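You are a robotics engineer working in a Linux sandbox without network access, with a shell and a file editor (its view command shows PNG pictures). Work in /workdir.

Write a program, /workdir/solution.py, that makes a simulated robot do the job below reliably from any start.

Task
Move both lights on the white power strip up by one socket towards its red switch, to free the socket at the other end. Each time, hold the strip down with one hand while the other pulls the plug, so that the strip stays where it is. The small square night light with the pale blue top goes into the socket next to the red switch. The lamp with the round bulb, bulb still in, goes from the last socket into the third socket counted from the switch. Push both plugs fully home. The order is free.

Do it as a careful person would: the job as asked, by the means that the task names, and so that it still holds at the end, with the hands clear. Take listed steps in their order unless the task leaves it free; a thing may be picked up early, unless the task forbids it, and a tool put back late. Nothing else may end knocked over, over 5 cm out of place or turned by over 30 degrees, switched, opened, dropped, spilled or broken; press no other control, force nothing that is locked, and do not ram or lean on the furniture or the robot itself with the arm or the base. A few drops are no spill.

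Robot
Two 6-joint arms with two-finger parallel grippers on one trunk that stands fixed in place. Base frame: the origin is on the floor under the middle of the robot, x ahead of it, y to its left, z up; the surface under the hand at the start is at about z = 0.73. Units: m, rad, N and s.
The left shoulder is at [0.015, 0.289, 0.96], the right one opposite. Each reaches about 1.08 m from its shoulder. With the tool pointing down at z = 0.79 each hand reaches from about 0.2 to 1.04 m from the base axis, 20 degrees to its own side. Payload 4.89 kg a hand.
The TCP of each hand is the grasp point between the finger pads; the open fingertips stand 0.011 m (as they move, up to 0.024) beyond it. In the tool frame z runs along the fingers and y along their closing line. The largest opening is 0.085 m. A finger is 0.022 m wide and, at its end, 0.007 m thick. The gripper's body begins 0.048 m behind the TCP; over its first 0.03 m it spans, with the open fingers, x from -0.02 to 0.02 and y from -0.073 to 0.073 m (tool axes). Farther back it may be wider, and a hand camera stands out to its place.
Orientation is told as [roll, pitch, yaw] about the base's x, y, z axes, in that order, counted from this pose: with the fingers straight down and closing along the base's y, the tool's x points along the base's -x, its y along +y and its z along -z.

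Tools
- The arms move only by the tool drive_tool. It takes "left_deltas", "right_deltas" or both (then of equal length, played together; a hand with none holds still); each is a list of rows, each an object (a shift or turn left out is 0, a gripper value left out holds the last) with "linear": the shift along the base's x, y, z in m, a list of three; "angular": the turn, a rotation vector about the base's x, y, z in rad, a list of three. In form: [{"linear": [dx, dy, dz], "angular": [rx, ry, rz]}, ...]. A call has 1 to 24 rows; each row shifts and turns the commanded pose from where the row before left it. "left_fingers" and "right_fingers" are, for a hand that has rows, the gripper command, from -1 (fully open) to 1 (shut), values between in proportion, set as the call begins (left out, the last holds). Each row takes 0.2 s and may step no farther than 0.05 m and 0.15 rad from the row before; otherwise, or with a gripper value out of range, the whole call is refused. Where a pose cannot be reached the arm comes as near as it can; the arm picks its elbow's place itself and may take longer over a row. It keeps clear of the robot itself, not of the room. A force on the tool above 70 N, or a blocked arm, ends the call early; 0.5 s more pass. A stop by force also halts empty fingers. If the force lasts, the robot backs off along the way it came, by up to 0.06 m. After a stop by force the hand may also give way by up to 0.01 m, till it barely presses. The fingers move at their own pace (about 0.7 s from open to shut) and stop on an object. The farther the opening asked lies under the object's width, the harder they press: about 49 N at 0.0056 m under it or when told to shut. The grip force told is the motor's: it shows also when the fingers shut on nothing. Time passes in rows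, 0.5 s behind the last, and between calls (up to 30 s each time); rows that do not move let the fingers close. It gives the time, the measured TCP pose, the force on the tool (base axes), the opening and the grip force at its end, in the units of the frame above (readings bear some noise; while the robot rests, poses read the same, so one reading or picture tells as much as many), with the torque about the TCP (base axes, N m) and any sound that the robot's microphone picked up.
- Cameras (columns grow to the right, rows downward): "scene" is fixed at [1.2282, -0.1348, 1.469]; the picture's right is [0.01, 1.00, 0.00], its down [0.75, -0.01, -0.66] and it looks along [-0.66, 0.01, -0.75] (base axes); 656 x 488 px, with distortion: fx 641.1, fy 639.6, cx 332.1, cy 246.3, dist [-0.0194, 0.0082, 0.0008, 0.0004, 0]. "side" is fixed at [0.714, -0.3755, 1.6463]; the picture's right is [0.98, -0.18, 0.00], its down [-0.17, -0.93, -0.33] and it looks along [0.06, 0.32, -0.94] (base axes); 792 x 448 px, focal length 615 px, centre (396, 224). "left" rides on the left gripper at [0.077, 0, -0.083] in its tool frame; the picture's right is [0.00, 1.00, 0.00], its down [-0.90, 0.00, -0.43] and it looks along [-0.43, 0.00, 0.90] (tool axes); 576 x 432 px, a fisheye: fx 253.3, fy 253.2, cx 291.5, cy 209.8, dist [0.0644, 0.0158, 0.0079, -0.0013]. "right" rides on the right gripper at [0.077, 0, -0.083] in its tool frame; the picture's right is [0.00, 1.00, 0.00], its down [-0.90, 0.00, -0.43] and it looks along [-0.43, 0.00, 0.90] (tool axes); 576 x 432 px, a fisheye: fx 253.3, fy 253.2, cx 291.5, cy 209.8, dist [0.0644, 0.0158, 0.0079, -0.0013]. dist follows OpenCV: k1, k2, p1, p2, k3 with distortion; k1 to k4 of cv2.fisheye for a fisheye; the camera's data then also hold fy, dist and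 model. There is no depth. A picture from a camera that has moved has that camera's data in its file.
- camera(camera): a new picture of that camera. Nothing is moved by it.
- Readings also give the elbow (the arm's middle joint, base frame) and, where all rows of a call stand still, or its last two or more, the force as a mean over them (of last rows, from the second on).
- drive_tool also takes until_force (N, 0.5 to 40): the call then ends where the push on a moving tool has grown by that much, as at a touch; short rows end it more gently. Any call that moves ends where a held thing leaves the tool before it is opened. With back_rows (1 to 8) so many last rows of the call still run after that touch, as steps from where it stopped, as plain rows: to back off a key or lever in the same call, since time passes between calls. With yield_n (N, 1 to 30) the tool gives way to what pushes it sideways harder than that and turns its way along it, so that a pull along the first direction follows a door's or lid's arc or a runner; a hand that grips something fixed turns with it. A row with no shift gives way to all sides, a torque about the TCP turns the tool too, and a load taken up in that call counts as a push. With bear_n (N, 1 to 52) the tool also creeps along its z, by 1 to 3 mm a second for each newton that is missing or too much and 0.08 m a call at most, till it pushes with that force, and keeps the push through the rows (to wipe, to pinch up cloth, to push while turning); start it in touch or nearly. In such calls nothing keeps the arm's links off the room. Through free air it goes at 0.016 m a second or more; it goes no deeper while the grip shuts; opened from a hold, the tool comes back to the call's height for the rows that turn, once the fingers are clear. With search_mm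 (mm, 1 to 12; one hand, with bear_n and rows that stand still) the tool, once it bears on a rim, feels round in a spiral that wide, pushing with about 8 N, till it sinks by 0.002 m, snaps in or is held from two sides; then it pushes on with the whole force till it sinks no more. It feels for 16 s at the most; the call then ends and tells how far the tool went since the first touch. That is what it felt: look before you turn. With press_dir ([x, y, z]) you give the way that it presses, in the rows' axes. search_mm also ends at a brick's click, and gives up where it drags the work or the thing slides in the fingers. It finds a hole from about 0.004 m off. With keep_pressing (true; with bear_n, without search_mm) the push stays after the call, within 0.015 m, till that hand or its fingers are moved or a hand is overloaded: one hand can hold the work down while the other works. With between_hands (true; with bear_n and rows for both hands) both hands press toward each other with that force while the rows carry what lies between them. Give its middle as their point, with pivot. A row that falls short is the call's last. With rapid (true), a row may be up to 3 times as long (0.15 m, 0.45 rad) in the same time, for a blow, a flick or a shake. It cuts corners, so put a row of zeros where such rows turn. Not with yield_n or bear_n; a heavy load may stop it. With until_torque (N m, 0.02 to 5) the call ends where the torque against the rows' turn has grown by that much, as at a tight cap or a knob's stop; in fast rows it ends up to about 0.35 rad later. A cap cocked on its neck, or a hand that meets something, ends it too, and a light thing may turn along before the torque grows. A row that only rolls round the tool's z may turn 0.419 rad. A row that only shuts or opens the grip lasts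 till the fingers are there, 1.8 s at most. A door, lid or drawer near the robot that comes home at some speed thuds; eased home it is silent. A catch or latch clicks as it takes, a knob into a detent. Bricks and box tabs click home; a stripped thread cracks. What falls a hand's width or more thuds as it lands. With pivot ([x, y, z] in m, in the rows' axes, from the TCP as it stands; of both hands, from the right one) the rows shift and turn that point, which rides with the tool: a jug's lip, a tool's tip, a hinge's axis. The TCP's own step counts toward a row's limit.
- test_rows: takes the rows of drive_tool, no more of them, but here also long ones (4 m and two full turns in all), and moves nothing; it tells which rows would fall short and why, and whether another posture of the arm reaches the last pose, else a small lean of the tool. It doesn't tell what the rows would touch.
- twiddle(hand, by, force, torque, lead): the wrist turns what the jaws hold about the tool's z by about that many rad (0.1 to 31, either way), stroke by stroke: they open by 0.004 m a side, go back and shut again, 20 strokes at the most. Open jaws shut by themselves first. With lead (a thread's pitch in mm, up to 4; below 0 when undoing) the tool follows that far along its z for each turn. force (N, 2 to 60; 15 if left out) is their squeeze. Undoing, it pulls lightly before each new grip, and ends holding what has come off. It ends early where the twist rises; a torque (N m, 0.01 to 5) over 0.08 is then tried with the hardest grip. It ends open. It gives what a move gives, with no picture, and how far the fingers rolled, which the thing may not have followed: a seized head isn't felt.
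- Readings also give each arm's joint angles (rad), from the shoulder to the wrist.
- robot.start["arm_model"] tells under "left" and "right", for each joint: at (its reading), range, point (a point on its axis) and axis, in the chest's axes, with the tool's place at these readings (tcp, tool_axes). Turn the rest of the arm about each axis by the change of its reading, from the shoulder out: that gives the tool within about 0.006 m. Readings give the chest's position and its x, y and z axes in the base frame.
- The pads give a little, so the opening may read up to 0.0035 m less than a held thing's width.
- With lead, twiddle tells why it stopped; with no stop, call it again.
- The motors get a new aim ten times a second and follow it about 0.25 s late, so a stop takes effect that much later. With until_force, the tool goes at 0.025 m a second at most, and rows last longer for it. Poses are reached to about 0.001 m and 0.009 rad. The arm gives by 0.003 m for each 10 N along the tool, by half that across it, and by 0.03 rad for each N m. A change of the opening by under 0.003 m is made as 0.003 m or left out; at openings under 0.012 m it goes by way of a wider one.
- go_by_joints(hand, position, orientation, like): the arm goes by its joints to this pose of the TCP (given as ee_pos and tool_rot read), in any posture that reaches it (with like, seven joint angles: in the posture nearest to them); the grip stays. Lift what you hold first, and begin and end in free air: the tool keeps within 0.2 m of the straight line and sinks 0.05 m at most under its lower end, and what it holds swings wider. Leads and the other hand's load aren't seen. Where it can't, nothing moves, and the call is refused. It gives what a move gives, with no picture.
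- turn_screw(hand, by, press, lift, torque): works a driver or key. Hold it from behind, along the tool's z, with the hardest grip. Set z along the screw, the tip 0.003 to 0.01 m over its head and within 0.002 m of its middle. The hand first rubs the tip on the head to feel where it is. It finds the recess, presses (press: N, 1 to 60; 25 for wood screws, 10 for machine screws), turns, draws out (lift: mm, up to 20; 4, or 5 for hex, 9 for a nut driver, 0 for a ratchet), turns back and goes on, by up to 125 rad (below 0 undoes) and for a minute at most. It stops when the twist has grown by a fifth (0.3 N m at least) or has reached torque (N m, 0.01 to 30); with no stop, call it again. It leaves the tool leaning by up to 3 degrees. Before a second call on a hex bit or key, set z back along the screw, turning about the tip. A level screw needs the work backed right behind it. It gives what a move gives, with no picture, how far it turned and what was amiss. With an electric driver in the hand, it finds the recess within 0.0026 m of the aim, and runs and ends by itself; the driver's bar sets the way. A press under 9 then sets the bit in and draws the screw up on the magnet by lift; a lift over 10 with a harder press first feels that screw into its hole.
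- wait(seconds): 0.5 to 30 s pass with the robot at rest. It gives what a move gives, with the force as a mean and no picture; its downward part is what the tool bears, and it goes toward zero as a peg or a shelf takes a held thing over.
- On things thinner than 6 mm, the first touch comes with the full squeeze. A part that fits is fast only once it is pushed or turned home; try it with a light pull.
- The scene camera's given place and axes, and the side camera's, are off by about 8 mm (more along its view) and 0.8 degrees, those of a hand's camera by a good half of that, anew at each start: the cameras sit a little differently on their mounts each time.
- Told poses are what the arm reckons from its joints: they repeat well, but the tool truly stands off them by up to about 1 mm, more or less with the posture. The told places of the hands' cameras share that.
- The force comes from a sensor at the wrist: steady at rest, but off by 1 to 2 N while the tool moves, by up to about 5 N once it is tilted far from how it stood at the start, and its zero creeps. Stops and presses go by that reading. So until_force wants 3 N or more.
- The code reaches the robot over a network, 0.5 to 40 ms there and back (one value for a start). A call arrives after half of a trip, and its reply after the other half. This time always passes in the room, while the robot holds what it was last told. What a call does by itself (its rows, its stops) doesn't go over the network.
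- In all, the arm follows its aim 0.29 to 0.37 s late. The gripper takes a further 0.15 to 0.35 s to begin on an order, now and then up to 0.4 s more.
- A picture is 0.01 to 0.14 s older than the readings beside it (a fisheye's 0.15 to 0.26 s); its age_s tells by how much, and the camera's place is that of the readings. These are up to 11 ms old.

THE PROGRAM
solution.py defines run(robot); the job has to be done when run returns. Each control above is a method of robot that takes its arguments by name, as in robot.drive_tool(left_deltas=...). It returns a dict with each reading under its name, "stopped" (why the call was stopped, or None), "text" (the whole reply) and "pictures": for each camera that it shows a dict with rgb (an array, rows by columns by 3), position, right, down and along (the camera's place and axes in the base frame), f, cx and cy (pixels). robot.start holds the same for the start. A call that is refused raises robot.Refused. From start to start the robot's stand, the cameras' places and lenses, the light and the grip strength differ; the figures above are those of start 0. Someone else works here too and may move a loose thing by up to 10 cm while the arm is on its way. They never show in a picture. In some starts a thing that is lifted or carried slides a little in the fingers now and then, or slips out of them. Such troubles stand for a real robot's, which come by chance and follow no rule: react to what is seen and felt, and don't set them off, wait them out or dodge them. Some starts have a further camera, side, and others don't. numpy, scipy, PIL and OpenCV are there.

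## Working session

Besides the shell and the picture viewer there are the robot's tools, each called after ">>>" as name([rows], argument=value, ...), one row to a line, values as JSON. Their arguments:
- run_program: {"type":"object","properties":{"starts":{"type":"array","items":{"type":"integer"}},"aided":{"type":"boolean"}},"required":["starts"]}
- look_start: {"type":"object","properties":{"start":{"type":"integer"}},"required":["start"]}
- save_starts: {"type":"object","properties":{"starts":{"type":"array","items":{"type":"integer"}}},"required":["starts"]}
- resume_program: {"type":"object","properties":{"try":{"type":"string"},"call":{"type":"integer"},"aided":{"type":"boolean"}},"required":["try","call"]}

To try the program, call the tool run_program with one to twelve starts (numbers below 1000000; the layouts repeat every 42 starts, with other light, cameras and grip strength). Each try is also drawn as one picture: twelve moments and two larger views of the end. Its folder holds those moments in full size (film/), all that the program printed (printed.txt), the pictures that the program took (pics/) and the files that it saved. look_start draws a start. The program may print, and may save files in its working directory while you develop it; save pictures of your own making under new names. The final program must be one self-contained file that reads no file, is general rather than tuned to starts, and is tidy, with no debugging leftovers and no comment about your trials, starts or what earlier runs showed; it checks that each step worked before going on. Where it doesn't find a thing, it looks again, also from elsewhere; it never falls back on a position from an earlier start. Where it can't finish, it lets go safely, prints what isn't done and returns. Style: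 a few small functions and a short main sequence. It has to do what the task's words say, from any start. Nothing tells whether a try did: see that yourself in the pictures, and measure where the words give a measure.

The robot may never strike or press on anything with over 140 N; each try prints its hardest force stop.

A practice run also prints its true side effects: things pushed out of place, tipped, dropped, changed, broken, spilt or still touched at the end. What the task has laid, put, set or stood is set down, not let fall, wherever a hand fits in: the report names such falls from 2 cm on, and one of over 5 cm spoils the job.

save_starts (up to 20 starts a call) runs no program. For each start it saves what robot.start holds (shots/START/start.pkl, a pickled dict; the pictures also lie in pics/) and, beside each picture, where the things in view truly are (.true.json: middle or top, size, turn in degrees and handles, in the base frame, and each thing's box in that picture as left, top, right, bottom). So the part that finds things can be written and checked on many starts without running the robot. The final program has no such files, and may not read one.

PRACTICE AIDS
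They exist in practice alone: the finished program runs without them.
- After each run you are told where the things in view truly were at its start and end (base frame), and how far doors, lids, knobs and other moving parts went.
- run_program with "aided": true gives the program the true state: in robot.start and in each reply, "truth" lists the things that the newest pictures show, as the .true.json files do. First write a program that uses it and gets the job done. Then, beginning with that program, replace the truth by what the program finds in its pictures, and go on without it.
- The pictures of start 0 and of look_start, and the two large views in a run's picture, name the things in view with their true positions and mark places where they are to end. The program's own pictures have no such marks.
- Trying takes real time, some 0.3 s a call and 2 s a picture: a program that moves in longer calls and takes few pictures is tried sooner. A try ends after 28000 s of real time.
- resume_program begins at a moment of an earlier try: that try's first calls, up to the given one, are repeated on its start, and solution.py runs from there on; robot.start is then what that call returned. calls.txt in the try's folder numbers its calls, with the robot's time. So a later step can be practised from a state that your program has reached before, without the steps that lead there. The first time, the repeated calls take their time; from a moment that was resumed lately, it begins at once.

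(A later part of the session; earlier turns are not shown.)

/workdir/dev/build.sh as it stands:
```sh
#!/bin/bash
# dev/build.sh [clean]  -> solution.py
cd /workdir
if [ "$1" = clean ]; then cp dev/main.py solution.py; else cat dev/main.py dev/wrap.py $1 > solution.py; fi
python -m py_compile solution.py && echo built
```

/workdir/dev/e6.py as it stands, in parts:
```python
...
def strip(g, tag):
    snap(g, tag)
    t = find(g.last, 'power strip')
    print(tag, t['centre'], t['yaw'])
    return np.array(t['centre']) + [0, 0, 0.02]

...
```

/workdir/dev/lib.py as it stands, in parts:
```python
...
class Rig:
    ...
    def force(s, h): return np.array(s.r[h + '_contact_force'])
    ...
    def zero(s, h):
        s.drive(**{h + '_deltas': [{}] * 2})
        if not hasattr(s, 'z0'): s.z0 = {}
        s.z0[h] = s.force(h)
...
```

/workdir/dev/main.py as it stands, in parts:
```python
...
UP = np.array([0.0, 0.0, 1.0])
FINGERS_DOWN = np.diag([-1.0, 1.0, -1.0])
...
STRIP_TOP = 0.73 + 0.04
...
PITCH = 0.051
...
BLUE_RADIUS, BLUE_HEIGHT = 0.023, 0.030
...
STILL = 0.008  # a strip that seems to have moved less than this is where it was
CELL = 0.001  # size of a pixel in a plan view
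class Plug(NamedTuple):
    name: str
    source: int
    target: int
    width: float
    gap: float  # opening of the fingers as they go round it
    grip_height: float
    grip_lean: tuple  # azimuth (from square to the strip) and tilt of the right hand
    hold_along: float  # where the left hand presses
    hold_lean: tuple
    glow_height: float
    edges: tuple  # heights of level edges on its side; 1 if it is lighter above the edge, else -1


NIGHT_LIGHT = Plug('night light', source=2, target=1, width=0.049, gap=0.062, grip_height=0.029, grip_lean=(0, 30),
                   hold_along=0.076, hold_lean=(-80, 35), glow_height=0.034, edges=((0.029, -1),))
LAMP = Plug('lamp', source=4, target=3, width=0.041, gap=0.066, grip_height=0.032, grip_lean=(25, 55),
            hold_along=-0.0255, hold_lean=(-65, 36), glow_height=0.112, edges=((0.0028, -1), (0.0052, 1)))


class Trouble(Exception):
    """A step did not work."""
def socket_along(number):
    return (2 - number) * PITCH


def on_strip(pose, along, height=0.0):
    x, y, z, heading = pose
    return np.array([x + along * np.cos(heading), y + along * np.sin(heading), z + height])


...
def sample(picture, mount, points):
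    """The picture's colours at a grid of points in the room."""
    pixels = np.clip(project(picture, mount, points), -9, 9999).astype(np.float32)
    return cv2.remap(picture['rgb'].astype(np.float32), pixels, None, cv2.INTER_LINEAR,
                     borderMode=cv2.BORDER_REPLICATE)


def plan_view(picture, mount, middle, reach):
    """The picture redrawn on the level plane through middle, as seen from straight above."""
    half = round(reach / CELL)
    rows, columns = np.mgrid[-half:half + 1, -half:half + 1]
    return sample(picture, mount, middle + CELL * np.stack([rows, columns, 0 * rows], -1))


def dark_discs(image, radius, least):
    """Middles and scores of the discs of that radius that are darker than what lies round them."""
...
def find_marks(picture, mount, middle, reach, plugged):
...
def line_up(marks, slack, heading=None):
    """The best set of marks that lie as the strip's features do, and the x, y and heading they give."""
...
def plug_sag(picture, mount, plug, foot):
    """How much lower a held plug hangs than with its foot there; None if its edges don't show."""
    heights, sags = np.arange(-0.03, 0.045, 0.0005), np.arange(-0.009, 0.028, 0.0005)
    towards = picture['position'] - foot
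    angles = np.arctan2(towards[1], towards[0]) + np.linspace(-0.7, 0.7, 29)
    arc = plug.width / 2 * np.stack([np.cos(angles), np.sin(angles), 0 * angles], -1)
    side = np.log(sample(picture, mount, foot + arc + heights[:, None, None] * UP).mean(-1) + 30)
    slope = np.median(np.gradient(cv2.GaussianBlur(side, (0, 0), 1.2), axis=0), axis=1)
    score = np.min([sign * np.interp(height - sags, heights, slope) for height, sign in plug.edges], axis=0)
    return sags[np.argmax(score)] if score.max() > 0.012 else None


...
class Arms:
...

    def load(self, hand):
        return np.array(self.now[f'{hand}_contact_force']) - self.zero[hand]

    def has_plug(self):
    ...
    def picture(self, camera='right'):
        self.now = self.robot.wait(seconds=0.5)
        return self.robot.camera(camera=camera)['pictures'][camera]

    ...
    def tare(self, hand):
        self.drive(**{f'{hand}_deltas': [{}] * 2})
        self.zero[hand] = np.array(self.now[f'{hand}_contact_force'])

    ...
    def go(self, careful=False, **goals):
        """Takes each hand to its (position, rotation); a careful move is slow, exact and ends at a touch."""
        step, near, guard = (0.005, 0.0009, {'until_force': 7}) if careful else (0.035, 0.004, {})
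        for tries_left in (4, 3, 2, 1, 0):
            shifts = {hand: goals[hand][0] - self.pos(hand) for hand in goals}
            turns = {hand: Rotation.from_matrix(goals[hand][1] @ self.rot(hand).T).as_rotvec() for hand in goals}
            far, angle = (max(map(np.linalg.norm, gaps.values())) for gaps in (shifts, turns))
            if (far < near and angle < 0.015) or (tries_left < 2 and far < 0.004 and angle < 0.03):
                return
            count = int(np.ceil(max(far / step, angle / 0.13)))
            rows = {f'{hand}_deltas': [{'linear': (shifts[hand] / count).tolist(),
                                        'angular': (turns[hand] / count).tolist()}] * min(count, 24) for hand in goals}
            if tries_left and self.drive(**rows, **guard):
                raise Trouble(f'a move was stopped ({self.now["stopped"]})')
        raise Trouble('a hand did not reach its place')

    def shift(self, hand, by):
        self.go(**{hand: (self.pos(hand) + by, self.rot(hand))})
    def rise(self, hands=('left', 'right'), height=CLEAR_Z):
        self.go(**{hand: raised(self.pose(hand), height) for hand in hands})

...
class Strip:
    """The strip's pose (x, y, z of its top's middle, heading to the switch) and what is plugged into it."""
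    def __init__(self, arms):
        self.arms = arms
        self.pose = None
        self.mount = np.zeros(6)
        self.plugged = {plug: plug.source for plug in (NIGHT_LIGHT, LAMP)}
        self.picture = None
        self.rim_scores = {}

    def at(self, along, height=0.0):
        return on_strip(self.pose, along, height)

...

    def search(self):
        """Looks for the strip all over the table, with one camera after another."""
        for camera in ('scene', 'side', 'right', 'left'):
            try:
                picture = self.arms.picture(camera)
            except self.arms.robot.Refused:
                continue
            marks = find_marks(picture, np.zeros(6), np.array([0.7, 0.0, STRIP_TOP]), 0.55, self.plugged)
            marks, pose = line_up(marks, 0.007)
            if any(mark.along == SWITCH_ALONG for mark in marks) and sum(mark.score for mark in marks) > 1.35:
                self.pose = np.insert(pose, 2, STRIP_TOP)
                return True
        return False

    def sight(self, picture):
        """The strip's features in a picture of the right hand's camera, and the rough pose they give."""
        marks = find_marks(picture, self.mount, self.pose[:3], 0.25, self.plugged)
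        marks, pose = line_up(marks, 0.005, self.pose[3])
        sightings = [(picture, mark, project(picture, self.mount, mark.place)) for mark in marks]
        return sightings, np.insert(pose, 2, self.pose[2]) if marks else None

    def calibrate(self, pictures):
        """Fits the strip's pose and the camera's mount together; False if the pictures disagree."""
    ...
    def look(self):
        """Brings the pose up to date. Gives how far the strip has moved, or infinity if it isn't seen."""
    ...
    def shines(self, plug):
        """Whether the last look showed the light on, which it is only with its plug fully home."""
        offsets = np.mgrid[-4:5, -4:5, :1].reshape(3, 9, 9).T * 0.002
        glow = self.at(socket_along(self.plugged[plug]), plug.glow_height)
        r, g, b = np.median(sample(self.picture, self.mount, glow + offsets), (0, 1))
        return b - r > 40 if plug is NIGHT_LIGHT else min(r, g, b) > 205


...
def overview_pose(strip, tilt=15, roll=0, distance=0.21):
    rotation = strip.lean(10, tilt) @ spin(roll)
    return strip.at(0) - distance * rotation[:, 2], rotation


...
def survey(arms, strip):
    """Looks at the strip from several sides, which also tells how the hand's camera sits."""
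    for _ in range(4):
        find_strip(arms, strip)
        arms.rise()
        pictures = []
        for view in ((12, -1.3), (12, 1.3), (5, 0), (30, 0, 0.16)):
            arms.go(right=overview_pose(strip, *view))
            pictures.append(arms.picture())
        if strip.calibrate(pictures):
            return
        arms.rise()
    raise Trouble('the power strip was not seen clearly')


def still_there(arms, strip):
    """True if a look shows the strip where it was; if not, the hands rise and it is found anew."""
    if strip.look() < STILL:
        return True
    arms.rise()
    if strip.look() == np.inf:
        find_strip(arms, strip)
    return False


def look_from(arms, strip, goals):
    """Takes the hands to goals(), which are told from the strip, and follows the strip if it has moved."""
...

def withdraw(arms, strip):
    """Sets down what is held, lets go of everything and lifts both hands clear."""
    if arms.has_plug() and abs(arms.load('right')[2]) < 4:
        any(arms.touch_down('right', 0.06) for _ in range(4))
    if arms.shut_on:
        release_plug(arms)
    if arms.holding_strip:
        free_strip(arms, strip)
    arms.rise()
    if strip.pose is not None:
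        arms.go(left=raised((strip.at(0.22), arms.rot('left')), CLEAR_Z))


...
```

```bash
cd /workdir; python - <<'E'
s=open('dev/main.py').read()
def rep(a,b):
    global s
    assert s.count(a)==1,(a,s.count(a)); s=s.replace(a,b)
rep("""        marks = find_marks(picture, self.mount, self.pose[:3], 0.25, self.plugged)
        marks, pose = line_up(marks, 0.005, self.pose[3])
""","""        found = find_marks(picture, self.mount, self.pose[:3], 0.25, self.plugged)
        marks, pose = line_up(found, 0.005, self.pose[3])
        if not any(mark.height for mark in marks):  # rims all look alike: alone, they count only where expected
            near = [mark for mark in found if np.linalg.norm(mark.place - self.at(mark.along, mark.height)) < PITCH / 3]
            marks, pose = line_up(near, 0.005, self.pose[3])
""")
rep("""        \"\"\"Whether the last look showed the light on, which it is only with its plug fully home.\"\"\"
        offsets = np.mgrid[-4:5, -4:5, :1].reshape(3, 9, 9).T * 0.002
        glow = self.at(socket_along(self.plugged[plug]), plug.glow_height)
        r, g, b = np.median(sample(self.picture, self.mount, glow + offsets), (0, 1))
        return b - r > 40 if plug is NIGHT_LIGHT else min(r, g, b) > 205
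""","""        \"\"\"Whether the last look, from the side, showed the light on, which it is only with its plug fully home.\"\"\"
        patch = self.at(socket_along(self.plugged[plug])) + np.mgrid[-4:5, -4:5, :1].reshape(3, 9, 9).T * 0.002
        glow, body = (np.median(sample(self.picture, self.mount, patch + height * UP), (0, 1))
                      for height in (plug.glow_height, plug.grip_height))
        return glow[2] > 1.3 * glow[0] if plug is NIGHT_LIGHT else glow.sum() > 1.17 * body.sum()
""")
rep("""        step, near, guard = (0.005, 0.0009, {'until_force': 7}) if careful else (0.035, 0.004, {})
""","""        step, near, guard = (0.005, 0.0009, {'until_force': 7}) if careful else (0.035, 0.004, {})
        limits = {hand: np.linalg.norm(self.force(hand)) + 20 for hand in goals}
""")
rep("""                raise Trouble(f'a move was stopped ({self.now["stopped"]})')
""","""                raise Trouble(f'a move was stopped ({self.now["stopped"]})')
            if any(np.linalg.norm(self.force(hand)) > limits[hand] for hand in goals):
                raise Trouble('a hand met something on its way')
""")
rep("""    def load(self, hand):
        return np.array(self.now[f'{hand}_contact_force']) - self.zero[hand]
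""","""    def force(self, hand):
        return np.array(self.now[f'{hand}_contact_force'])

    def load(self, hand):
        return self.force(hand) - self.zero[hand]
""")
rep("self.zero[hand] = np.array(self.now[f'{hand}_contact_force'])","self.zero[hand] = self.force(hand)")
rep("""        withdraw(arms, strip)
        look_from(arms, strip, lambda: {'right': overview_pose(strip)})
        for plug""","""        for plug""")
open('dev/main.py','w').write(s)
E
cat > dev/t13.py <<'E'
"""sag detector with a wider range on all logs; prints only where it differs from the narrow one"""
import sys,pickle,glob; sys.path.insert(0,'/workdir/dev')
from main import *
def rot(r): return Rotation.from_euler('xyz',r['right_tool_rot']).as_matrix()@FINGERS_DOWN
def cases(pattern):
    for d in sorted(glob.glob(pattern)):
        L=pickle.load(open(d+'/log.pkl','rb')); n=0
        for e in L:
            if e['kind']=='spy':
                if e['pose'] is not None: spy=e
                continue
            n+=1; w=e['where']; r=e['reply']
            if e['kind']!='camera': last=r
            if 'take_plug' in w and e['args'].get('right_fingers')==1 and 'pull_plug' in w:
                plug=NIGHT_LIGHT if r['right_opening']>0.045 else LAMP
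                o=on_strip(spy['pose'],socket_along(plug.source)); rel=rot(r).T@(o-r['right_ee_pos'])
            if e['kind']=='camera' and any(x in w for x in('pull_plug','carry_plug','enter_holes')) and 'right' in r['pictures'] and last['right_opening']>0.03:
                p=dict(r['pictures']['right']); p['rgb']=cv2.imdecode(p['rgb'],1)
                foot=np.array(last['right_ee_pos'])+rot(last)@rel
                t=[t for t in r.get('truth') or [] if t['name']==('plug-in night light' if plug is NIGHT_LIGHT else 'plug-in lamp holder')]
                true=foot[2]-(t[0]['centre'][2]-(0.0133 if plug is LAMP else 0)) if t else None
                yield f"{d[5:8]}/{d.split('start')[1]}@{n}",plug,p,spy['mount'],foot,true
def scores(picture,mount,plug,foot,top):
    heights, sags = np.arange(-top-0.002, 0.045, 0.0005), np.arange(-0.009, top, 0.0005)
    towards = picture['position'] - foot
    angles = np.arctan2(towards[1], towards[0]) + np.linspace(-0.7, 0.7, 29)
    arc = plug.width / 2 * np.stack([np.cos(angles), np.sin(angles), 0 * angles], -1)
    side = np.log(sample(picture, mount, foot + arc + heights[:, None, None] * UP).mean(-1) + 30)
    slope = np.median(np.gradient(cv2.GaussianBlur(side, (0, 0), 1.2), axis=0), axis=1)
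    score = np.min([sign * np.interp(height - sags, heights, slope) for height, sign in plug.edges], axis=0)
    k=np.argmax(score); return sags[k]*1e3,score[k]*100,score[np.abs(sags-sags[k])>0.004].max()*100
if __name__=='__main__':
    st={NIGHT_LIGHT:[],LAMP:[]}
    for tag,plug,p,m,o,true in cases('runs/01[1-7]_*'):
        a=scores(p,m,plug,o,0.028); b=scores(p,m,plug,o,0.05); st[plug].append(b)
        if abs(a[0]-b[0])>1 or (true is not None and abs(true*1e3-b[0])>3): print(tag,plug.name,np.round(a,1),np.round(b,1),true and round(true*1e3))
    for plug in st:
        A=np.array(st[plug]); print(plug.name,len(A),'best pct',np.percentile(A[:,1],[0,5,50]).round(1),'second pct',np.percentile(A[:,2],[50,95,100]).round(1))
E
python dev/t13.py
```

```text
Traceback (most recent call last):
  File "/workdir/dev/t13.py", line 34, in <module>
    for tag,plug,p,m,o,true in cases('runs/01[1-7]_*'):
                               ~~~~~^^^^^^^^^^^^^^^^^^
  File "/workdir/dev/t13.py", line 19, in cases
    foot=np.array(last['right_ee_pos'])+rot(last)@rel
                                                  ^^^
UnboundLocalError: cannot access local variable 'rel' where it is not associated with a value
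```

```bash
cd /workdir; sed -i "s/ and e\['args'\].get('right_fingers')==1 and 'pull_plug' in w:/ and e['args'].get('right_fingers')==1 and 'push_home' not in w:/" dev/t13.py; python dev/t13.py
```

```text
013/108@70 night light [-0.5 10.   0.2] [35.  10.1 10. ] None
013/112@71 night light [ 0.  10.5  1. ] [35.5 10.7 10.5] None
014/34@103 night light [27.5  0.9  0.9] [44.5  2.5  2.5] -14
014/34@111 night light [27.   1.1  1. ] [46.   2.   1.2] -13
014/34@114 night light [27.   1.2  1.2] [44.   2.8  1.5] -14
015/33@98 night light [12.5  1.1  0.9] [44.5  2.3  1.9] -14
015/33@107 night light [13.   1.2  0.8] [47.   2.1  1.7] -14
015/33@110 night light [13.   1.   0.7] [46.   2.7  1.6] -13
015/35@104 night light [24.5  2.4  1. ] [42.5  2.4  2.4] -13
015/35@112 night light [27.   1.2  0.9] [43.   2.3  1.2] -13
015/35@115 night light [23.5  2.   0.9] [41.5  2.8  2. ] -12
015/35@194 lamp [25. -0. -0.] [47.   5.5  2.8] 33
015/35@203 lamp [20. -0. -0.] [47.   5.4  2.4] 33
015/35@207 lamp [24.5  0.1  0. ] [32.   3.1  0.1] 33
015/35@210 lamp [26.   0.1  0. ] [32.   3.3  0.1] 33
015/35@214 lamp [21.  0. -0.] [32.   2.9  0. ] 34
015/35@217 lamp [25.5  0.   0. ] [32.   2.6  0. ] 33
015/35@224 lamp [13.   0.1  0. ] [47.   0.6  0.1] 47
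015/35@226 lamp [12.   0.1  0. ] [46.5  0.6  0.1] 47
015/35@231 lamp [12.   0.1  0. ] [47.   1.   0.1] 46
015/35@234 lamp [27.5  0.1  0. ] [47.5  1.4  0.1] 46
016/115@65 night light [-0.5  9.4  1.1] [35.5 12.8  9.4] None
016/117@69 night light [-0.5 10.2  2.1] [35.  11.5 10.2] None
016/119@68 night light [-0.5 10.6  0.9] [35.5 12.8 10.6] None
016/121@69 night light [-1.   9.2  0.5] [35.  12.   9.2] None
017/112@69 night light [ 0.  10.4  1. ] [36.  12.5 10.4] -1
night light 114 best pct [2.  2.6 9.1] second pct [ 1.7  9.3 10.6]
lamp 111 best pct [0.6 2.4 3.3] second pct [1.2 1.6 3.6]
```

```bash
cd /workdir; python - <<'E'
s=open('dev/main.py').read()
def rep(a,b):
    global s
    assert s.count(a)==1,(a,s.count(a)); s=s.replace(a,b)
rep("""    edges: tuple  # heights of level edges on its side; 1 if it is lighter above the edge, else -1
""","""    edges: tuple  # heights of level edges on its side; 1 if it is lighter above the edge, else -1
    most_sag: float  # how far it can slide down between the fingers and still be held
""")
rep("""NIGHT_LIGHT = Plug('night light', source=2, target=1, width=0.049, gap=0.062, grip_height=0.029, grip_lean=(0, 30),
                   hold_along=0.076, hold_lean=(-80, 35), glow_height=0.034, edges=((0.029, -1),))
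LAMP = Plug('lamp', source=4, target=3, width=0.041, gap=0.066, grip_height=0.032, grip_lean=(25, 55),
            hold_along=-0.0255, hold_lean=(-65, 36), glow_height=0.112, edges=((0.0028, -1), (0.0052, 1)))
""","""NIGHT_LIGHT = Plug('night light', source=2, target=1, width=0.049, gap=0.062,
                   grip_height=0.029, grip_lean=(0, 30), hold_along=0.076, hold_lean=(-80, 35),
                   glow_height=0.034, edges=((0.029, -1),), most_sag=0.025)
LAMP = Plug('lamp', source=4, target=3, width=0.041, gap=0.066,
            grip_height=0.032, grip_lean=(25, 55), hold_along=-0.0255, hold_lean=(-65, 36),
            glow_height=0.112, edges=((0.0028, -1), (0.0052, 1)), most_sag=0.04)
""")
rep("heights, sags = np.arange(-0.03, 0.045, 0.0005), np.arange(-0.009, 0.028, 0.0005)","heights, sags = np.arange(-0.045, 0.045, 0.0005), np.arange(-0.009, plug.most_sag, 0.0005)")
rep("""    if strip.look() < STILL:
        return True
    arms.rise()
    if strip.look() == np.inf:
""","""    moved = strip.look()
    if moved < STILL:
        return True
    arms.rise()
    if moved == np.inf and strip.look() == np.inf:
""")
open('dev/main.py','w').write(s)
E
cat > dev/fault3.py <<'E'

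# ======== fault: the believed strip pose is spoilt at several moments (as if the strip had been moved)
DONE = set(); RNG = np.random.default_rng(); STRIPS = []
_init = Strip.__init__
def _new(s, a): _init(s, a); STRIPS.append(s)
Strip.__init__ = _new
def spoil(key, most):
    if key in DONE: return
    DONE.add(key); a = RNG.uniform(0, 6.28); r = RNG.uniform(0.5, 1) * most
    d = np.array([r * np.cos(a), r * np.sin(a), 0, RNG.uniform(-0.25, 0.25)])
    STRIPS[0].pose = STRIPS[0].pose + d; print('FAULT', key, np.round(d, 3))
def FAULT(robot, name, where, args):
    s = STRIPS[0]
    if 'survey' in where and 'rise' in where: spoil('survey', 0.1)
    if where == ['fingers', 'drive']: spoil('before NL', 0.08)
    if 'free_strip' in where and where[-3:] == ['shift', 'go', 'drive'] and abs(args['left_deltas'][0]['linear'][1]) > 0.005:
        spoil(('carry', len(s.plugged), NIGHT_LIGHT in s.plugged), 0.06)
_hold = hold_strip
def hold_strip(arms, strip, plug):
    if plug is LAMP: spoil('before lamp', 0.06)
    _hold(arms, strip, plug)
E
dev/build.sh dev/fault3.py
```

```text
built
```

>>> run_program(starts=[36,37,38], aided=true)

```text
start 36: the program ran to its end; ended at 218 s after 185 calls; force stops 0; side effects: none; picture: runs/018_start36/film.png
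truly, at the start (base frame, m): power strip middle [0.825, -0.13, 0.75], turned -90.0 degrees; plug-in night light middle [0.825, -0.13, 0.77], turned -90.0 degrees; plug-in lamp holder middle [0.825, -0.232, 0.783], turned -90.0 degrees; steel nail middle [0.385, -0.197, 0.835], turned -97.0 degrees; steel nail middle [0.391, -0.15, 0.835], turned -97.0 degrees; steel nail middle [0.395, -0.103, 0.835], turned -97.0 degrees; frosted plastic glass middle [0.548, 0.041, 0.763], turned -70.0 degrees; plastic spoon middle [0.367, 0.204, 0.785], turned -149.0 degrees; yellow tape marker middle [0.609, -0.222, 0.73], turned -101.0 degrees; white tape marker middle [0.585, -0.529, 0.73], turned -152.0 degrees; yellow tape marker middle [0.61, -0.509, 0.73], turned -128.0 degrees; steel nail middle [0.408, -0.013, 0.835], turned -97.0 degrees; plastic bowl middle [0.794, 0.226, 0.761], turned -90.0 degrees; frosted plastic glass middle [0.65, 0.39, 0.763], turned 100.0 degrees; yellow tape marker middle [0.688, -0.335, 0.73], turned -173.0 degrees; steel nail middle [0.403, -0.057, 0.835], turned -97.0 degrees
truly, at the end (base frame, m): power strip middle [0.825, -0.13, 0.75], turned -91.0 degrees; plug-in night light middle [0.826, -0.08, 0.77], turned -90.0 degrees; plug-in lamp holder middle [0.824, -0.182, 0.783], turned -90.0 degrees; led light bulb middle [0.824, -0.182, 0.857], turned -90.0 degrees; power strip switch middle [0.827, -0.034, 0.772], turned to 12.0 degrees (shut -12.0, open 12.0); blue tape marker middle [0.758, -0.244, 0.73], turned -134.0 degrees; fourth strip socket middle [0.823, -0.232, 0.733], slid to 0.0 (shut 0.0, open 0.0); crumpled tissue middle [0.943, 0.105, 0.747], its own corners [[0.918, 0.05, 0.752], [0.909, 0.044, 0.759], [1.008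, 0.075, 0.739], [1.004, 0.074, 0.734]], 28% lying open; plastic bowl middle [0.794, 0.226, 0.761], turned -90.0 degrees; deep plastic plate middle [0.962, 0.115, 0.746], turned -90.0 degrees; white tape marker middle [0.774, -0.325, 0.73], turned -104.0 degrees; yellow tape marker middle [0.897, -0.195, 0.73], turned -114.0 degrees; white tape marker middle [0.692, -0.309, 0.73], turned -99.0 degrees; yellow tape marker middle [0.688, -0.335, 0.73], turned -173.0 degrees; wrist strap middle [0.643, -0.1, 0.736]; green tape marker middle [0.802, -0.367, 0.73], turned -172.0 degrees
truly, parts that move: power strip switch turns from -12 (shut) to 12 (open) degrees: 12 at the start, 12 to 12 on the way, 12 at the end; tape lock slider slides from 0 (shut) to 7 (open) mm: 0 at the start, 0 to 0 on the way, 0 at the end; measuring tape hook slides from 0 (shut) to 45 (open) mm: -0 at the start, -0 to -0 on the way, -0 at the end; second strip socket slides from 0 (shut) to 0 (open) mm: 0.2 at the start, 0.2 to 0.2 on the way, 0.2 at the end; first strip socket slides from 0 (shut) to 0 (open) mm: 0 at the start, 0 to 0.2 on the way, 0.2 at the end; third strip socket slides from 0 (shut) to 0 (open) mm: 0 at the start, 0 to 0 on the way, 0 at the end; fourth strip socket slides from 0 (shut) to 0 (open) mm: 0 at the start, 0 to 0 on the way, 0 at the end
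FAULT before NL [-0.055 -0.018  0.    -0.009]
FAULT ('carry', 1, False) [ 0.038  0.016  0.    -0.153]
FAULT before lamp [ 0.019 -0.024  0.    -0.131]
FAULT ('carry', 1, True) [-0.058  0.012  0.     0.076]
The night light is in socket 1 and is on.
The lamp is in socket 3 and is on.

start 37: the program ran to its end; ended at 199 s after 172 calls; force stops 0; side effects: none; picture: runs/018_start37/film.png
truly, at the start (base frame, m): power strip middle [0.825, -0.13, 0.75], turned -90.0 degrees; plug-in night light middle [0.825, -0.13, 0.77], turned -90.0 degrees; plug-in lamp holder middle [0.825, -0.232, 0.783], turned -90.0 degrees; third strip socket middle [0.825, -0.181, 0.733], slid to 0.0 (shut 0.0, open 0.0); frosted plastic glass middle [0.548, 0.041, 0.763], turned -70.0 degrees; yellow tape marker middle [0.61, -0.509, 0.73], turned -128.0 degrees; white tape marker middle [0.585, -0.529, 0.73], turned -152.0 degrees; steel nail middle [0.408, -0.013, 0.835], turned -97.0 degrees; yellow tape marker middle [0.688, -0.335, 0.73], turned -173.0 degrees; green tape marker middle [0.75, -0.449, 0.73], turned -92.0 degrees; measuring tape hook middle [0.561, -0.019, 0.747], slid to -0.0 (shut 0.0, open 0.045); steel nail middle [0.403, -0.057, 0.835], turned -97.0 degrees; white tape marker middle [0.692, -0.309, 0.73], turned -99.0 degrees; tape measure middle [0.601, -0.028, 0.747], turned -143.0 degrees; tape lock slider middle [0.569, -0.047, 0.747], slid to 0.0 (shut 0.0, open 0.007); white tape marker middle [0.722, -0.569, 0.73], turned -173.0 degrees
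truly, at the end (base frame, m): power strip middle [0.824, -0.131, 0.75], turned -91.0 degrees; plug-in night light middle [0.825, -0.08, 0.77], turned -90.0 degrees; plug-in lamp holder middle [0.823, -0.182, 0.783], turned -90.0 degrees; led light bulb middle [0.824, -0.182, 0.857], turned -90.0 degrees; power strip switch middle [0.825, -0.034, 0.772], turned to 12.0 degrees (shut -12.0, open 12.0); blue tape marker middle [0.758, -0.244, 0.73], turned -134.0 degrees; fourth strip socket middle [0.822, -0.233, 0.733], slid to 0.0 (shut 0.0, open 0.0); plastic bowl middle [0.794, 0.226, 0.761], turned -90.0 degrees; crumpled tissue middle [0.943, 0.105, 0.747], its own corners [[0.918, 0.05, 0.752], [0.909, 0.044, 0.759], [1.008, 0.075, 0.739], [1.004, 0.074, 0.734]], 28% lying open; deep plastic plate middle [0.962, 0.115, 0.746], turned -90.0 degrees; white tape marker middle [0.774, -0.325, 0.73], turned -104.0 degrees; yellow tape marker middle [0.897, -0.195, 0.73], turned -114.0 degrees; white tape marker middle [0.692, -0.309, 0.73], turned -99.0 degrees; yellow tape marker middle [0.688, -0.335, 0.73], turned -173.0 degrees; wrist strap middle [0.643, -0.1, 0.736]; yellow tape marker middle [0.609, -0.222, 0.73], turned -101.0 degrees
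truly, parts that move: third strip socket slides from 0 (shut) to 0 (open) mm: 0 at the start, 0 to 0.2 on the way, 0.2 at the end; measuring tape hook slides from 0 (shut) to 45 (open) mm: -0 at the start, -0 to -0 on the way, -0 at the end; tape lock slider slides from 0 (shut) to 7 (open) mm: 0 at the start, 0 to 0 on the way, 0 at the end; power strip switch turns from -12 (shut) to 12 (open) degrees: 12 at the start, 12 to 12 on the way, 12 at the end; second strip socket slides from 0 (shut) to 0 (open) mm: 0.2 at the start, 0.2 to 0.2 on the way, 0.2 at the end; first strip socket slides from 0 (shut) to 0 (open) mm: 0 at the start, 0 to 0.2 on the way, 0.2 at the end; fourth strip socket slides from 0 (shut) to 0 (open) mm: 0 at the start, 0 to 0 on the way, 0 at the end
FAULT survey [-0.062  0.046  0.    -0.139]
FAULT before NL [-0.046  0.035  0.     0.053]
FAULT ('carry', 1, False) [ 0.033  0.014  0.    -0.095]
FAULT before lamp [-0.018 -0.04   0.     0.103]
FAULT ('carry', 1, True) [-0.029 -0.037  0.     0.135]
The night light is in socket 1 and is on.
The lamp is in socket 3 and is on.

start 38: the program ran to its end; ended at 241 s after 215 calls; force stops 0; side effects: none; picture: runs/018_start38/film.png
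truly, at the start (base frame, m): power strip middle [0.825, -0.13, 0.75], turned -90.0 degrees; plug-in night light middle [0.825, -0.13, 0.77], turned -90.0 degrees; plug-in lamp holder middle [0.825, -0.232, 0.783], turned -90.0 degrees; third strip socket middle [0.825, -0.181, 0.733], slid to 0.0 (shut 0.0, open 0.0); led light bulb middle [0.825, -0.232, 0.857], turned -90.0 degrees; yellow tape marker middle [0.688, -0.335, 0.73], turned -173.0 degrees; yellow tape marker middle [0.61, -0.509, 0.73], turned -128.0 degrees; white tape marker middle [0.692, -0.309, 0.73], turned -99.0 degrees; green tape marker middle [0.75, -0.449, 0.73], turned -92.0 degrees; steel nail middle [0.408, -0.013, 0.835], turned -97.0 degrees; white tape marker middle [0.585, -0.529, 0.73], turned -152.0 degrees; white tape marker middle [0.774, -0.325, 0.73], turned -104.0 degrees; green tape marker middle [0.802, -0.367, 0.73], turned -172.0 degrees; frosted plastic glass middle [0.548, 0.041, 0.763], turned -70.0 degrees; yellow tape marker middle [0.808, -0.466, 0.73], turned -135.0 degrees; white tape marker middle [0.722, -0.569, 0.73], turned -173.0 degrees
truly, at the end (base frame, m): power strip middle [0.824, -0.131, 0.75], turned -90.0 degrees; plug-in night light middle [0.825, -0.08, 0.77], turned -90.0 degrees; plug-in lamp holder middle [0.961, -0.301, 0.751], turned -56.0 degrees; power strip switch middle [0.825, -0.035, 0.772], turned to 12.0 degrees (shut -12.0, open 12.0); plastic bowl middle [0.794, 0.226, 0.761], turned -90.0 degrees; crumpled tissue middle [0.943, 0.105, 0.747], its own corners [[0.918, 0.05, 0.752], [0.909, 0.044, 0.759], [1.008, 0.075, 0.739], [1.004, 0.074, 0.734]], 28% lying open; wrist strap middle [0.643, -0.1, 0.736]; blue tape marker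 middle [0.758, -0.244, 0.73], turned -134.0 degrees; deep plastic plate middle [0.962, 0.115, 0.746], turned -90.0 degrees; yellow tape marker middle [0.609, -0.222, 0.73], turned -101.0 degrees; tape measure middle [0.601, -0.028, 0.747], turned -143.0 degrees; tape lock slider middle [0.569, -0.047, 0.747], slid to 0.0 (shut 0.0, open 0.007); white tape marker middle [0.692, -0.309, 0.73], turned -99.0 degrees; yellow tape marker middle [0.897, -0.195, 0.73], turned -114.0 degrees; white tape marker middle [0.774, -0.325, 0.73], turned -104.0 degrees; measuring tape hook middle [0.561, -0.019, 0.747], slid to -0.0 (shut 0.0, open 0.045)
truly, parts that move: third strip socket slides from 0 (shut) to 0 (open) mm: 0 at the start, 0 to 0 on the way, 0 at the end; power strip switch turns from -12 (shut) to 12 (open) degrees: 12 at the start, 12 to 12 on the way, 12 at the end; tape lock slider slides from 0 (shut) to 7 (open) mm: 0 at the start, 0 to 0 on the way, 0 at the end; second strip socket slides from 0 (shut) to 0 (open) mm: 0 at the start, 0 to 0 on the way, 0 at the end; first strip socket slides from 0 (shut) to 0 (open) mm: 0 at the start, 0 to 0 on the way, -0 at the end; fourth strip socket slides from 0 (shut) to 0 (open) mm: 0 at the start, 0 to 0 on the way, 0 at the end; measuring tape hook slides from 0 (shut) to 45 (open) mm: -0 at the start, -0 to -0 on the way, -0 at the end
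FAULT before NL [ 0.017 -0.059  0.    -0.118]
FAULT ('carry', 1, False) [ 0.044 -0.031  0.    -0.025]
FAULT before lamp [-0.034 -0.045  0.    -0.175]
FAULT ('carry', 1, True) [ 0.022 -0.053  0.    -0.179]
Going back to the lamp: the lamp could not be brought over its socket.
Not done: moving the lamp, because the lamp was not found in a socket.
```

```bash
cd /workdir; python dev/rep.py runs/018_start38 v 146 200 | grep -v "nudge" | cut -c1-150
```

```text
146 172.2 enter_holes/carry_plug/travel/go r(833.1 -204.4 850.9) F(1.6 -1.7 -3.2) o40.3 L-0 
148 cam right  strip(824.0 -131.0 750.0)-90.0/0  light(825.0 -80.0 770.0)-90.0/0 holder(834.0 -203.0 832.0)-92.0/1
      look inf (833.5 -154.7 770.0 88.4)
149 175.1 enter_holes/carry_plug/still_there/rise/go l(820.1 -55.1 1010.0) F(-0.4 -0.2 0.0) o0.0 r(833.2 -204.5 1009.2) F(2.3 -1.5 -4.6) o40.3 L0 
151 cam right  strip(824.0 -131.0 750.0)-90.0/0  light(825.0 -80.0 770.0)-90.0/0 holder(833.0 -203.0 991.0)-92.0/1
      look inf (833.5 -154.7 770.0 88.4)
153 cam scene  strip(824.0 -131.0 750.0)-90.0/0  light(825.0 -80.0 770.0)-90.0/0 holder(833.0 -203.0 991.0)-92.0/1
      search True (833.5 -154.7 770.0 88.4)
154 179.9 enter_holes/carry_plug/travel/go r(832.5 -205.3 850.4) F(1.9 -2.1 -4.3) o40.3 L-0 
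156 cam right  strip(824.0 -131.0 750.0)-90.0/0  light(825.0 -80.0 770.0)-90.0/0 holder(833.0 -204.0 832.0)-92.0/1
      look inf (833.5 -154.7 770.0 88.4)
157 182.8 enter_holes/carry_plug/still_there/rise/go l(819.9 -55.0 1010.3) F(-0.6 -0.6 -0.1) o0.0 r(832.4 -206.6 1010.1) F(2.0 -2.1 -4.4) o40.3 L-0 
159 cam right  strip(824.0 -131.0 750.0)-90.0/0  light(825.0 -80.0 770.0)-90.0/0 holder(832.0 -205.0 991.0)-92.0/1
      look inf (833.5 -154.7 770.0 88.4)
161 cam scene  strip(824.0 -131.0 750.0)-90.0/0  light(825.0 -80.0 770.0)-90.0/0 holder(832.0 -205.0 991.0)-92.0/1
      search True (833.5 -154.7 770.0 88.4)
162 187.5 enter_holes/carry_plug/travel/go r(832.8 -205.0 851.1) F(1.7 -2.2 -4.2) o40.3 L-0 
164 cam right  strip(824.0 -131.0 750.0)-90.0/0  light(825.0 -80.0 770.0)-90.0/0 holder(833.0 -204.0 832.0)-92.0/1
      look inf (833.5 -154.7 770.0 88.4)
165 190.3 enter_holes/carry_plug/still_there/rise/go l(820.0 -55.0 1010.2) F(-0.6 -0.5 -0.2) o0.0 r(832.8 -204.9 1009.8) F(1.6 -1.6 -5.0) o40.3 L-0 
167 cam right  strip(824.0 -131.0 750.0)-90.0/0  light(825.0 -80.0 770.0)-90.0/0 holder(833.0 -203.0 991.0)-92.0/1
      look inf (833.5 -154.7 770.0 88.4)
169 cam scene  strip(824.0 -131.0 750.0)-90.0/0  light(825.0 -80.0 770.0)-90.0/0 holder(833.0 -203.0 991.0)-92.0/1
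      search True (833.4 -154.7 770.0 88.4)
170 194.9 enter_holes/carry_plug/travel/go r(832.5 -205.5 850.7) F(1.7 -1.6 -4.3) o40.3 L0 
172 cam right  strip(824.0 -131.0 750.0)-90.0/0  light(825.0 -80.0 770.0)-90.0/0 holder(833.0 -204.0 832.0)-91.0/1
      look inf (833.4 -154.7 770.0 88.4)
173 197.8 enter_holes/carry_plug/still_there/rise/go l(819.9 -55.0 1010.3) F(-0.7 -0.4 0.0) o0.0 r(832.2 -205.7 1009.9) F(2.0 -1.8 -5.3) o40.3 L0 
175 cam right  strip(824.0 -131.0 750.0)-90.0/0  light(825.0 -80.0 770.0)-90.0/0 holder(833.0 -204.0 991.0)-91.0/1
      look inf (833.4 -154.7 770.0 88.4)
177 cam scene  strip(824.0 -131.0 750.0)-90.0/0  light(825.0 -80.0 770.0)-90.0/0 holder(833.0 -204.0 991.0)-91.0/1
      search True (833.5 -154.7 770.0 88.4)
178 202.5 enter_holes/carry_plug/travel/go r(833.2 -204.5 850.8) F(1.7 -2.1 -3.8) o40.3 L0 
180 cam right  strip(824.0 -131.0 750.0)-90.0/0  light(825.0 -80.0 770.0)-90.0/0 holder(834.0 -203.0 832.0)-92.0/0
      look inf (833.5 -154.7 770.0 88.4)
181 205.4 enter_holes/carry_plug/still_there/rise/go l(820.0 -55.0 1010.2) F(-0.8 -0.6 -0.2) o0.0 r(832.7 -204.6 1008.8) F(1.6 -1.9 -4.6) o40.3 L-0 
183 cam right  strip(824.0 -131.0 750.0)-90.0/0  light(825.0 -80.0 770.0)-90.0/0 holder(833.0 -203.0 990.0)-92.0/0
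      look inf (833.5 -154.7 770.0 88.4)
185 cam scene  strip(824.0 -131.0 750.0)-90.0/0  light(825.0 -80.0 770.0)-90.0/0 holder(833.0 -203.0 990.0)-92.0/0
      search True (833.4 -154.7 770.0 88.4)
186 210.1 enter_holes/carry_plug/travel/go r(833.4 -205.3 850.8) F(2.0 -2.1 -4.5) o40.3 L0 
188 cam right  strip(824.0 -131.0 750.0)-90.0/0  light(825.0 -80.0 770.0)-90.0/0 holder(834.0 -204.0 832.0)-92.0/1
      look inf (833.4 -154.7 770.0 88.4)
189 213.0 enter_holes/carry_plug/still_there/rise/go l(819.9 -55.0 1010.2) F(-0.6 -0.6 -0.2) o0.0 r(833.6 -205.2 1009.9) F(2.4 -2.0 -4.4) o40.3 L-0 
191 cam right  strip(824.0 -131.0 750.0)-90.0/0  light(825.0 -80.0 770.0)-90.0/0 holder(834.0 -204.0 991.0)-92.0/1
      look inf (833.4 -154.7 770.0 88.4)
193 cam scene  strip(824.0 -131.0 750.0)-90.0/0  light(825.0 -80.0 770.0)-90.0/0 holder(834.0 -204.0 991.0)-92.0/1
      search True (833.5 -154.7 770.0 88.4)
194 217.7 enter_holes/carry_plug/travel/go r(832.1 -205.2 850.2) F(1.6 -2.0 -4.1) o40.3 L-0 
195 219.9 withdraw/<genexpr>/touch_down r(832.2 -205.2 836.9) F(2.1 -1.5 -2.0) o40.3 L0 stopped in row 8 (right hand): the force on the tool changed b
196 221.6 withdraw/release_plug/fingers r(832.1 -205.2 836.8) F(1.8 -1.9 -3.0) o50.8 L0 
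197 222.7 withdraw/release_plug/shift/go r(779.7 -229.7 876.0) F(2.0 -2.1 -3.9) o50.8 L0 
198 224.2 withdraw/rise/go l(819.7 -55.2 1010.3) F(-0.7 0.0 -0.1) o0.0 r(779.6 -229.5 1010.7) F(1.8 -2.0 -3.5) o50.8 L-0 
199 225.7 withdraw/go l(839.7 65.5 1009.2) F(-0.6 -0.7 0.0) o0.0 L0 
200 227.5 find_plug/look_from/travel/go r(780.1 -163.1 1009.4) F(0.2 -0.7 -1.1) o50.8 L0 
```

```bash
cd /workdir; cat > dev/t14.py <<'E'
"""blue-top scores (true / best false) in the looks with the lamp in hand or before the hand"""
import sys,glob,pickle; sys.path.insert(0,'/workdir/dev')
from main import *
T=[];F=[];off=[];S=[]
for d in sorted(glob.glob('runs/01[1-8]_*')):
    L=pickle.load(open(d+'/log.pkl','rb')); n=0; good=None; rough=None
    for e in L:
        if e['kind']!='spy':
            n+=1
            if e['kind']=='camera': cam=e
            continue
        if e['name']=='search' and rough is None: rough=e['pose']
        if e['name']=='calibrate' and e['result'] and rough is not None and '018' not in d: S.append(rough-e['pose'])
        if e['name']!='look' or 'carry_plug' not in cam['where'] or 'night light' not in e['plugged'] or 'right' not in cam['reply']['pictures'] or '015' in d: continue
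        p=dict(cam['reply']['pictures']['right']); p['rgb']=cv2.imdecode(p['rgb'],1)
        if p['position'][2]>1.05: continue
        pose=e['pose']; t=[t for t in cam['reply'].get('truth') or [] if t['name']=='power strip']
        if t: pose=np.r_[t[0]['centre'][:2],0.77,np.pi/2]
        mid=pose[:3]+BLUE_HEIGHT*UP
        v=plan_view(p,e['mount'],mid,0.25)@np.float32([1,-0.5,-0.5])
        want=on_strip(pose,0.051)[:2]
        f=[(np.linalg.norm(mid[:2]+c*CELL-0.25-want),s,mid[:2]+c*CELL-0.25-want) for c,s in dark_discs(v,BLUE_RADIUS,0.1)]
        T.append(max([s for r,s,_ in f if r<0.007],default=0)); F.append(max([s for r,s,_ in f if r>0.02],default=0)); off+=[o for r,s,o in f if r<0.01]
print(len(T),'true',np.percentile(T,[0,5,25,50,100]).round(2),'false',np.percentile(F,[0,50,95,100]).round(2))
print('offset mm',(np.mean(off,0)*1e3).round(1),(np.std(off,0)*1e3).round(1))
S=np.array(S)*[1e3,1e3,1e3,57.3]; print('rough error',S.std(0).round(1),np.abs(S).max(0).round(1))
E
python dev/t14.py
```

```text
71 true [0.   0.   0.   0.   0.67] false [0.17 0.23 0.35 0.38]
offset mm [-2.2 -4.1] [3.  4.1]
rough error [10.8  9.7  0.4  0.6] [27.  22.9  0.9  1.3]
```

```bash
cd /workdir; python - <<'E'
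s=open('dev/main.py').read()
def rep(a,b):
    global s
    assert s.count(a)==1,(a,s.count(a)); s=s.replace(a,b)
rep("""        self.mount = np.zeros(6)
        self.plugged""","""        self.mount = np.zeros(6)
        self.search_errors = {}
        self.plugged""")
rep("""    def search(self):
        \"\"\"Looks for the strip all over the table, with one camera after another.\"\"\"
""","""    def search(self, known=False):
        \"\"\"Looks all over the table, with one camera after another; from a known pose it learns the camera's error.\"\"\"
""")
rep("""                self.pose = np.insert(pose, 2, STRIP_TOP)
                return True
""","""                pose = np.insert(pose, 2, STRIP_TOP)
                if known:
                    self.search_errors[camera] = pose - self.pose
                self.pose = pose - self.search_errors.get(camera, 0)
                return True
""")
rep("""        if strip.calibrate(pictures):
            return
""","""        if strip.calibrate(pictures):
            strip.search(known=True)
            return
""")
open('dev/main.py','w').write(s)
E
sed -i "s/if 'survey' in where and 'rise' in where: spoil('survey', 0.1)/if 'survey' in where and s.pose is not None: spoil('survey', 0.1)/" dev/fault3.py
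dev/build.sh dev/fault3.py
```

```text
built
```

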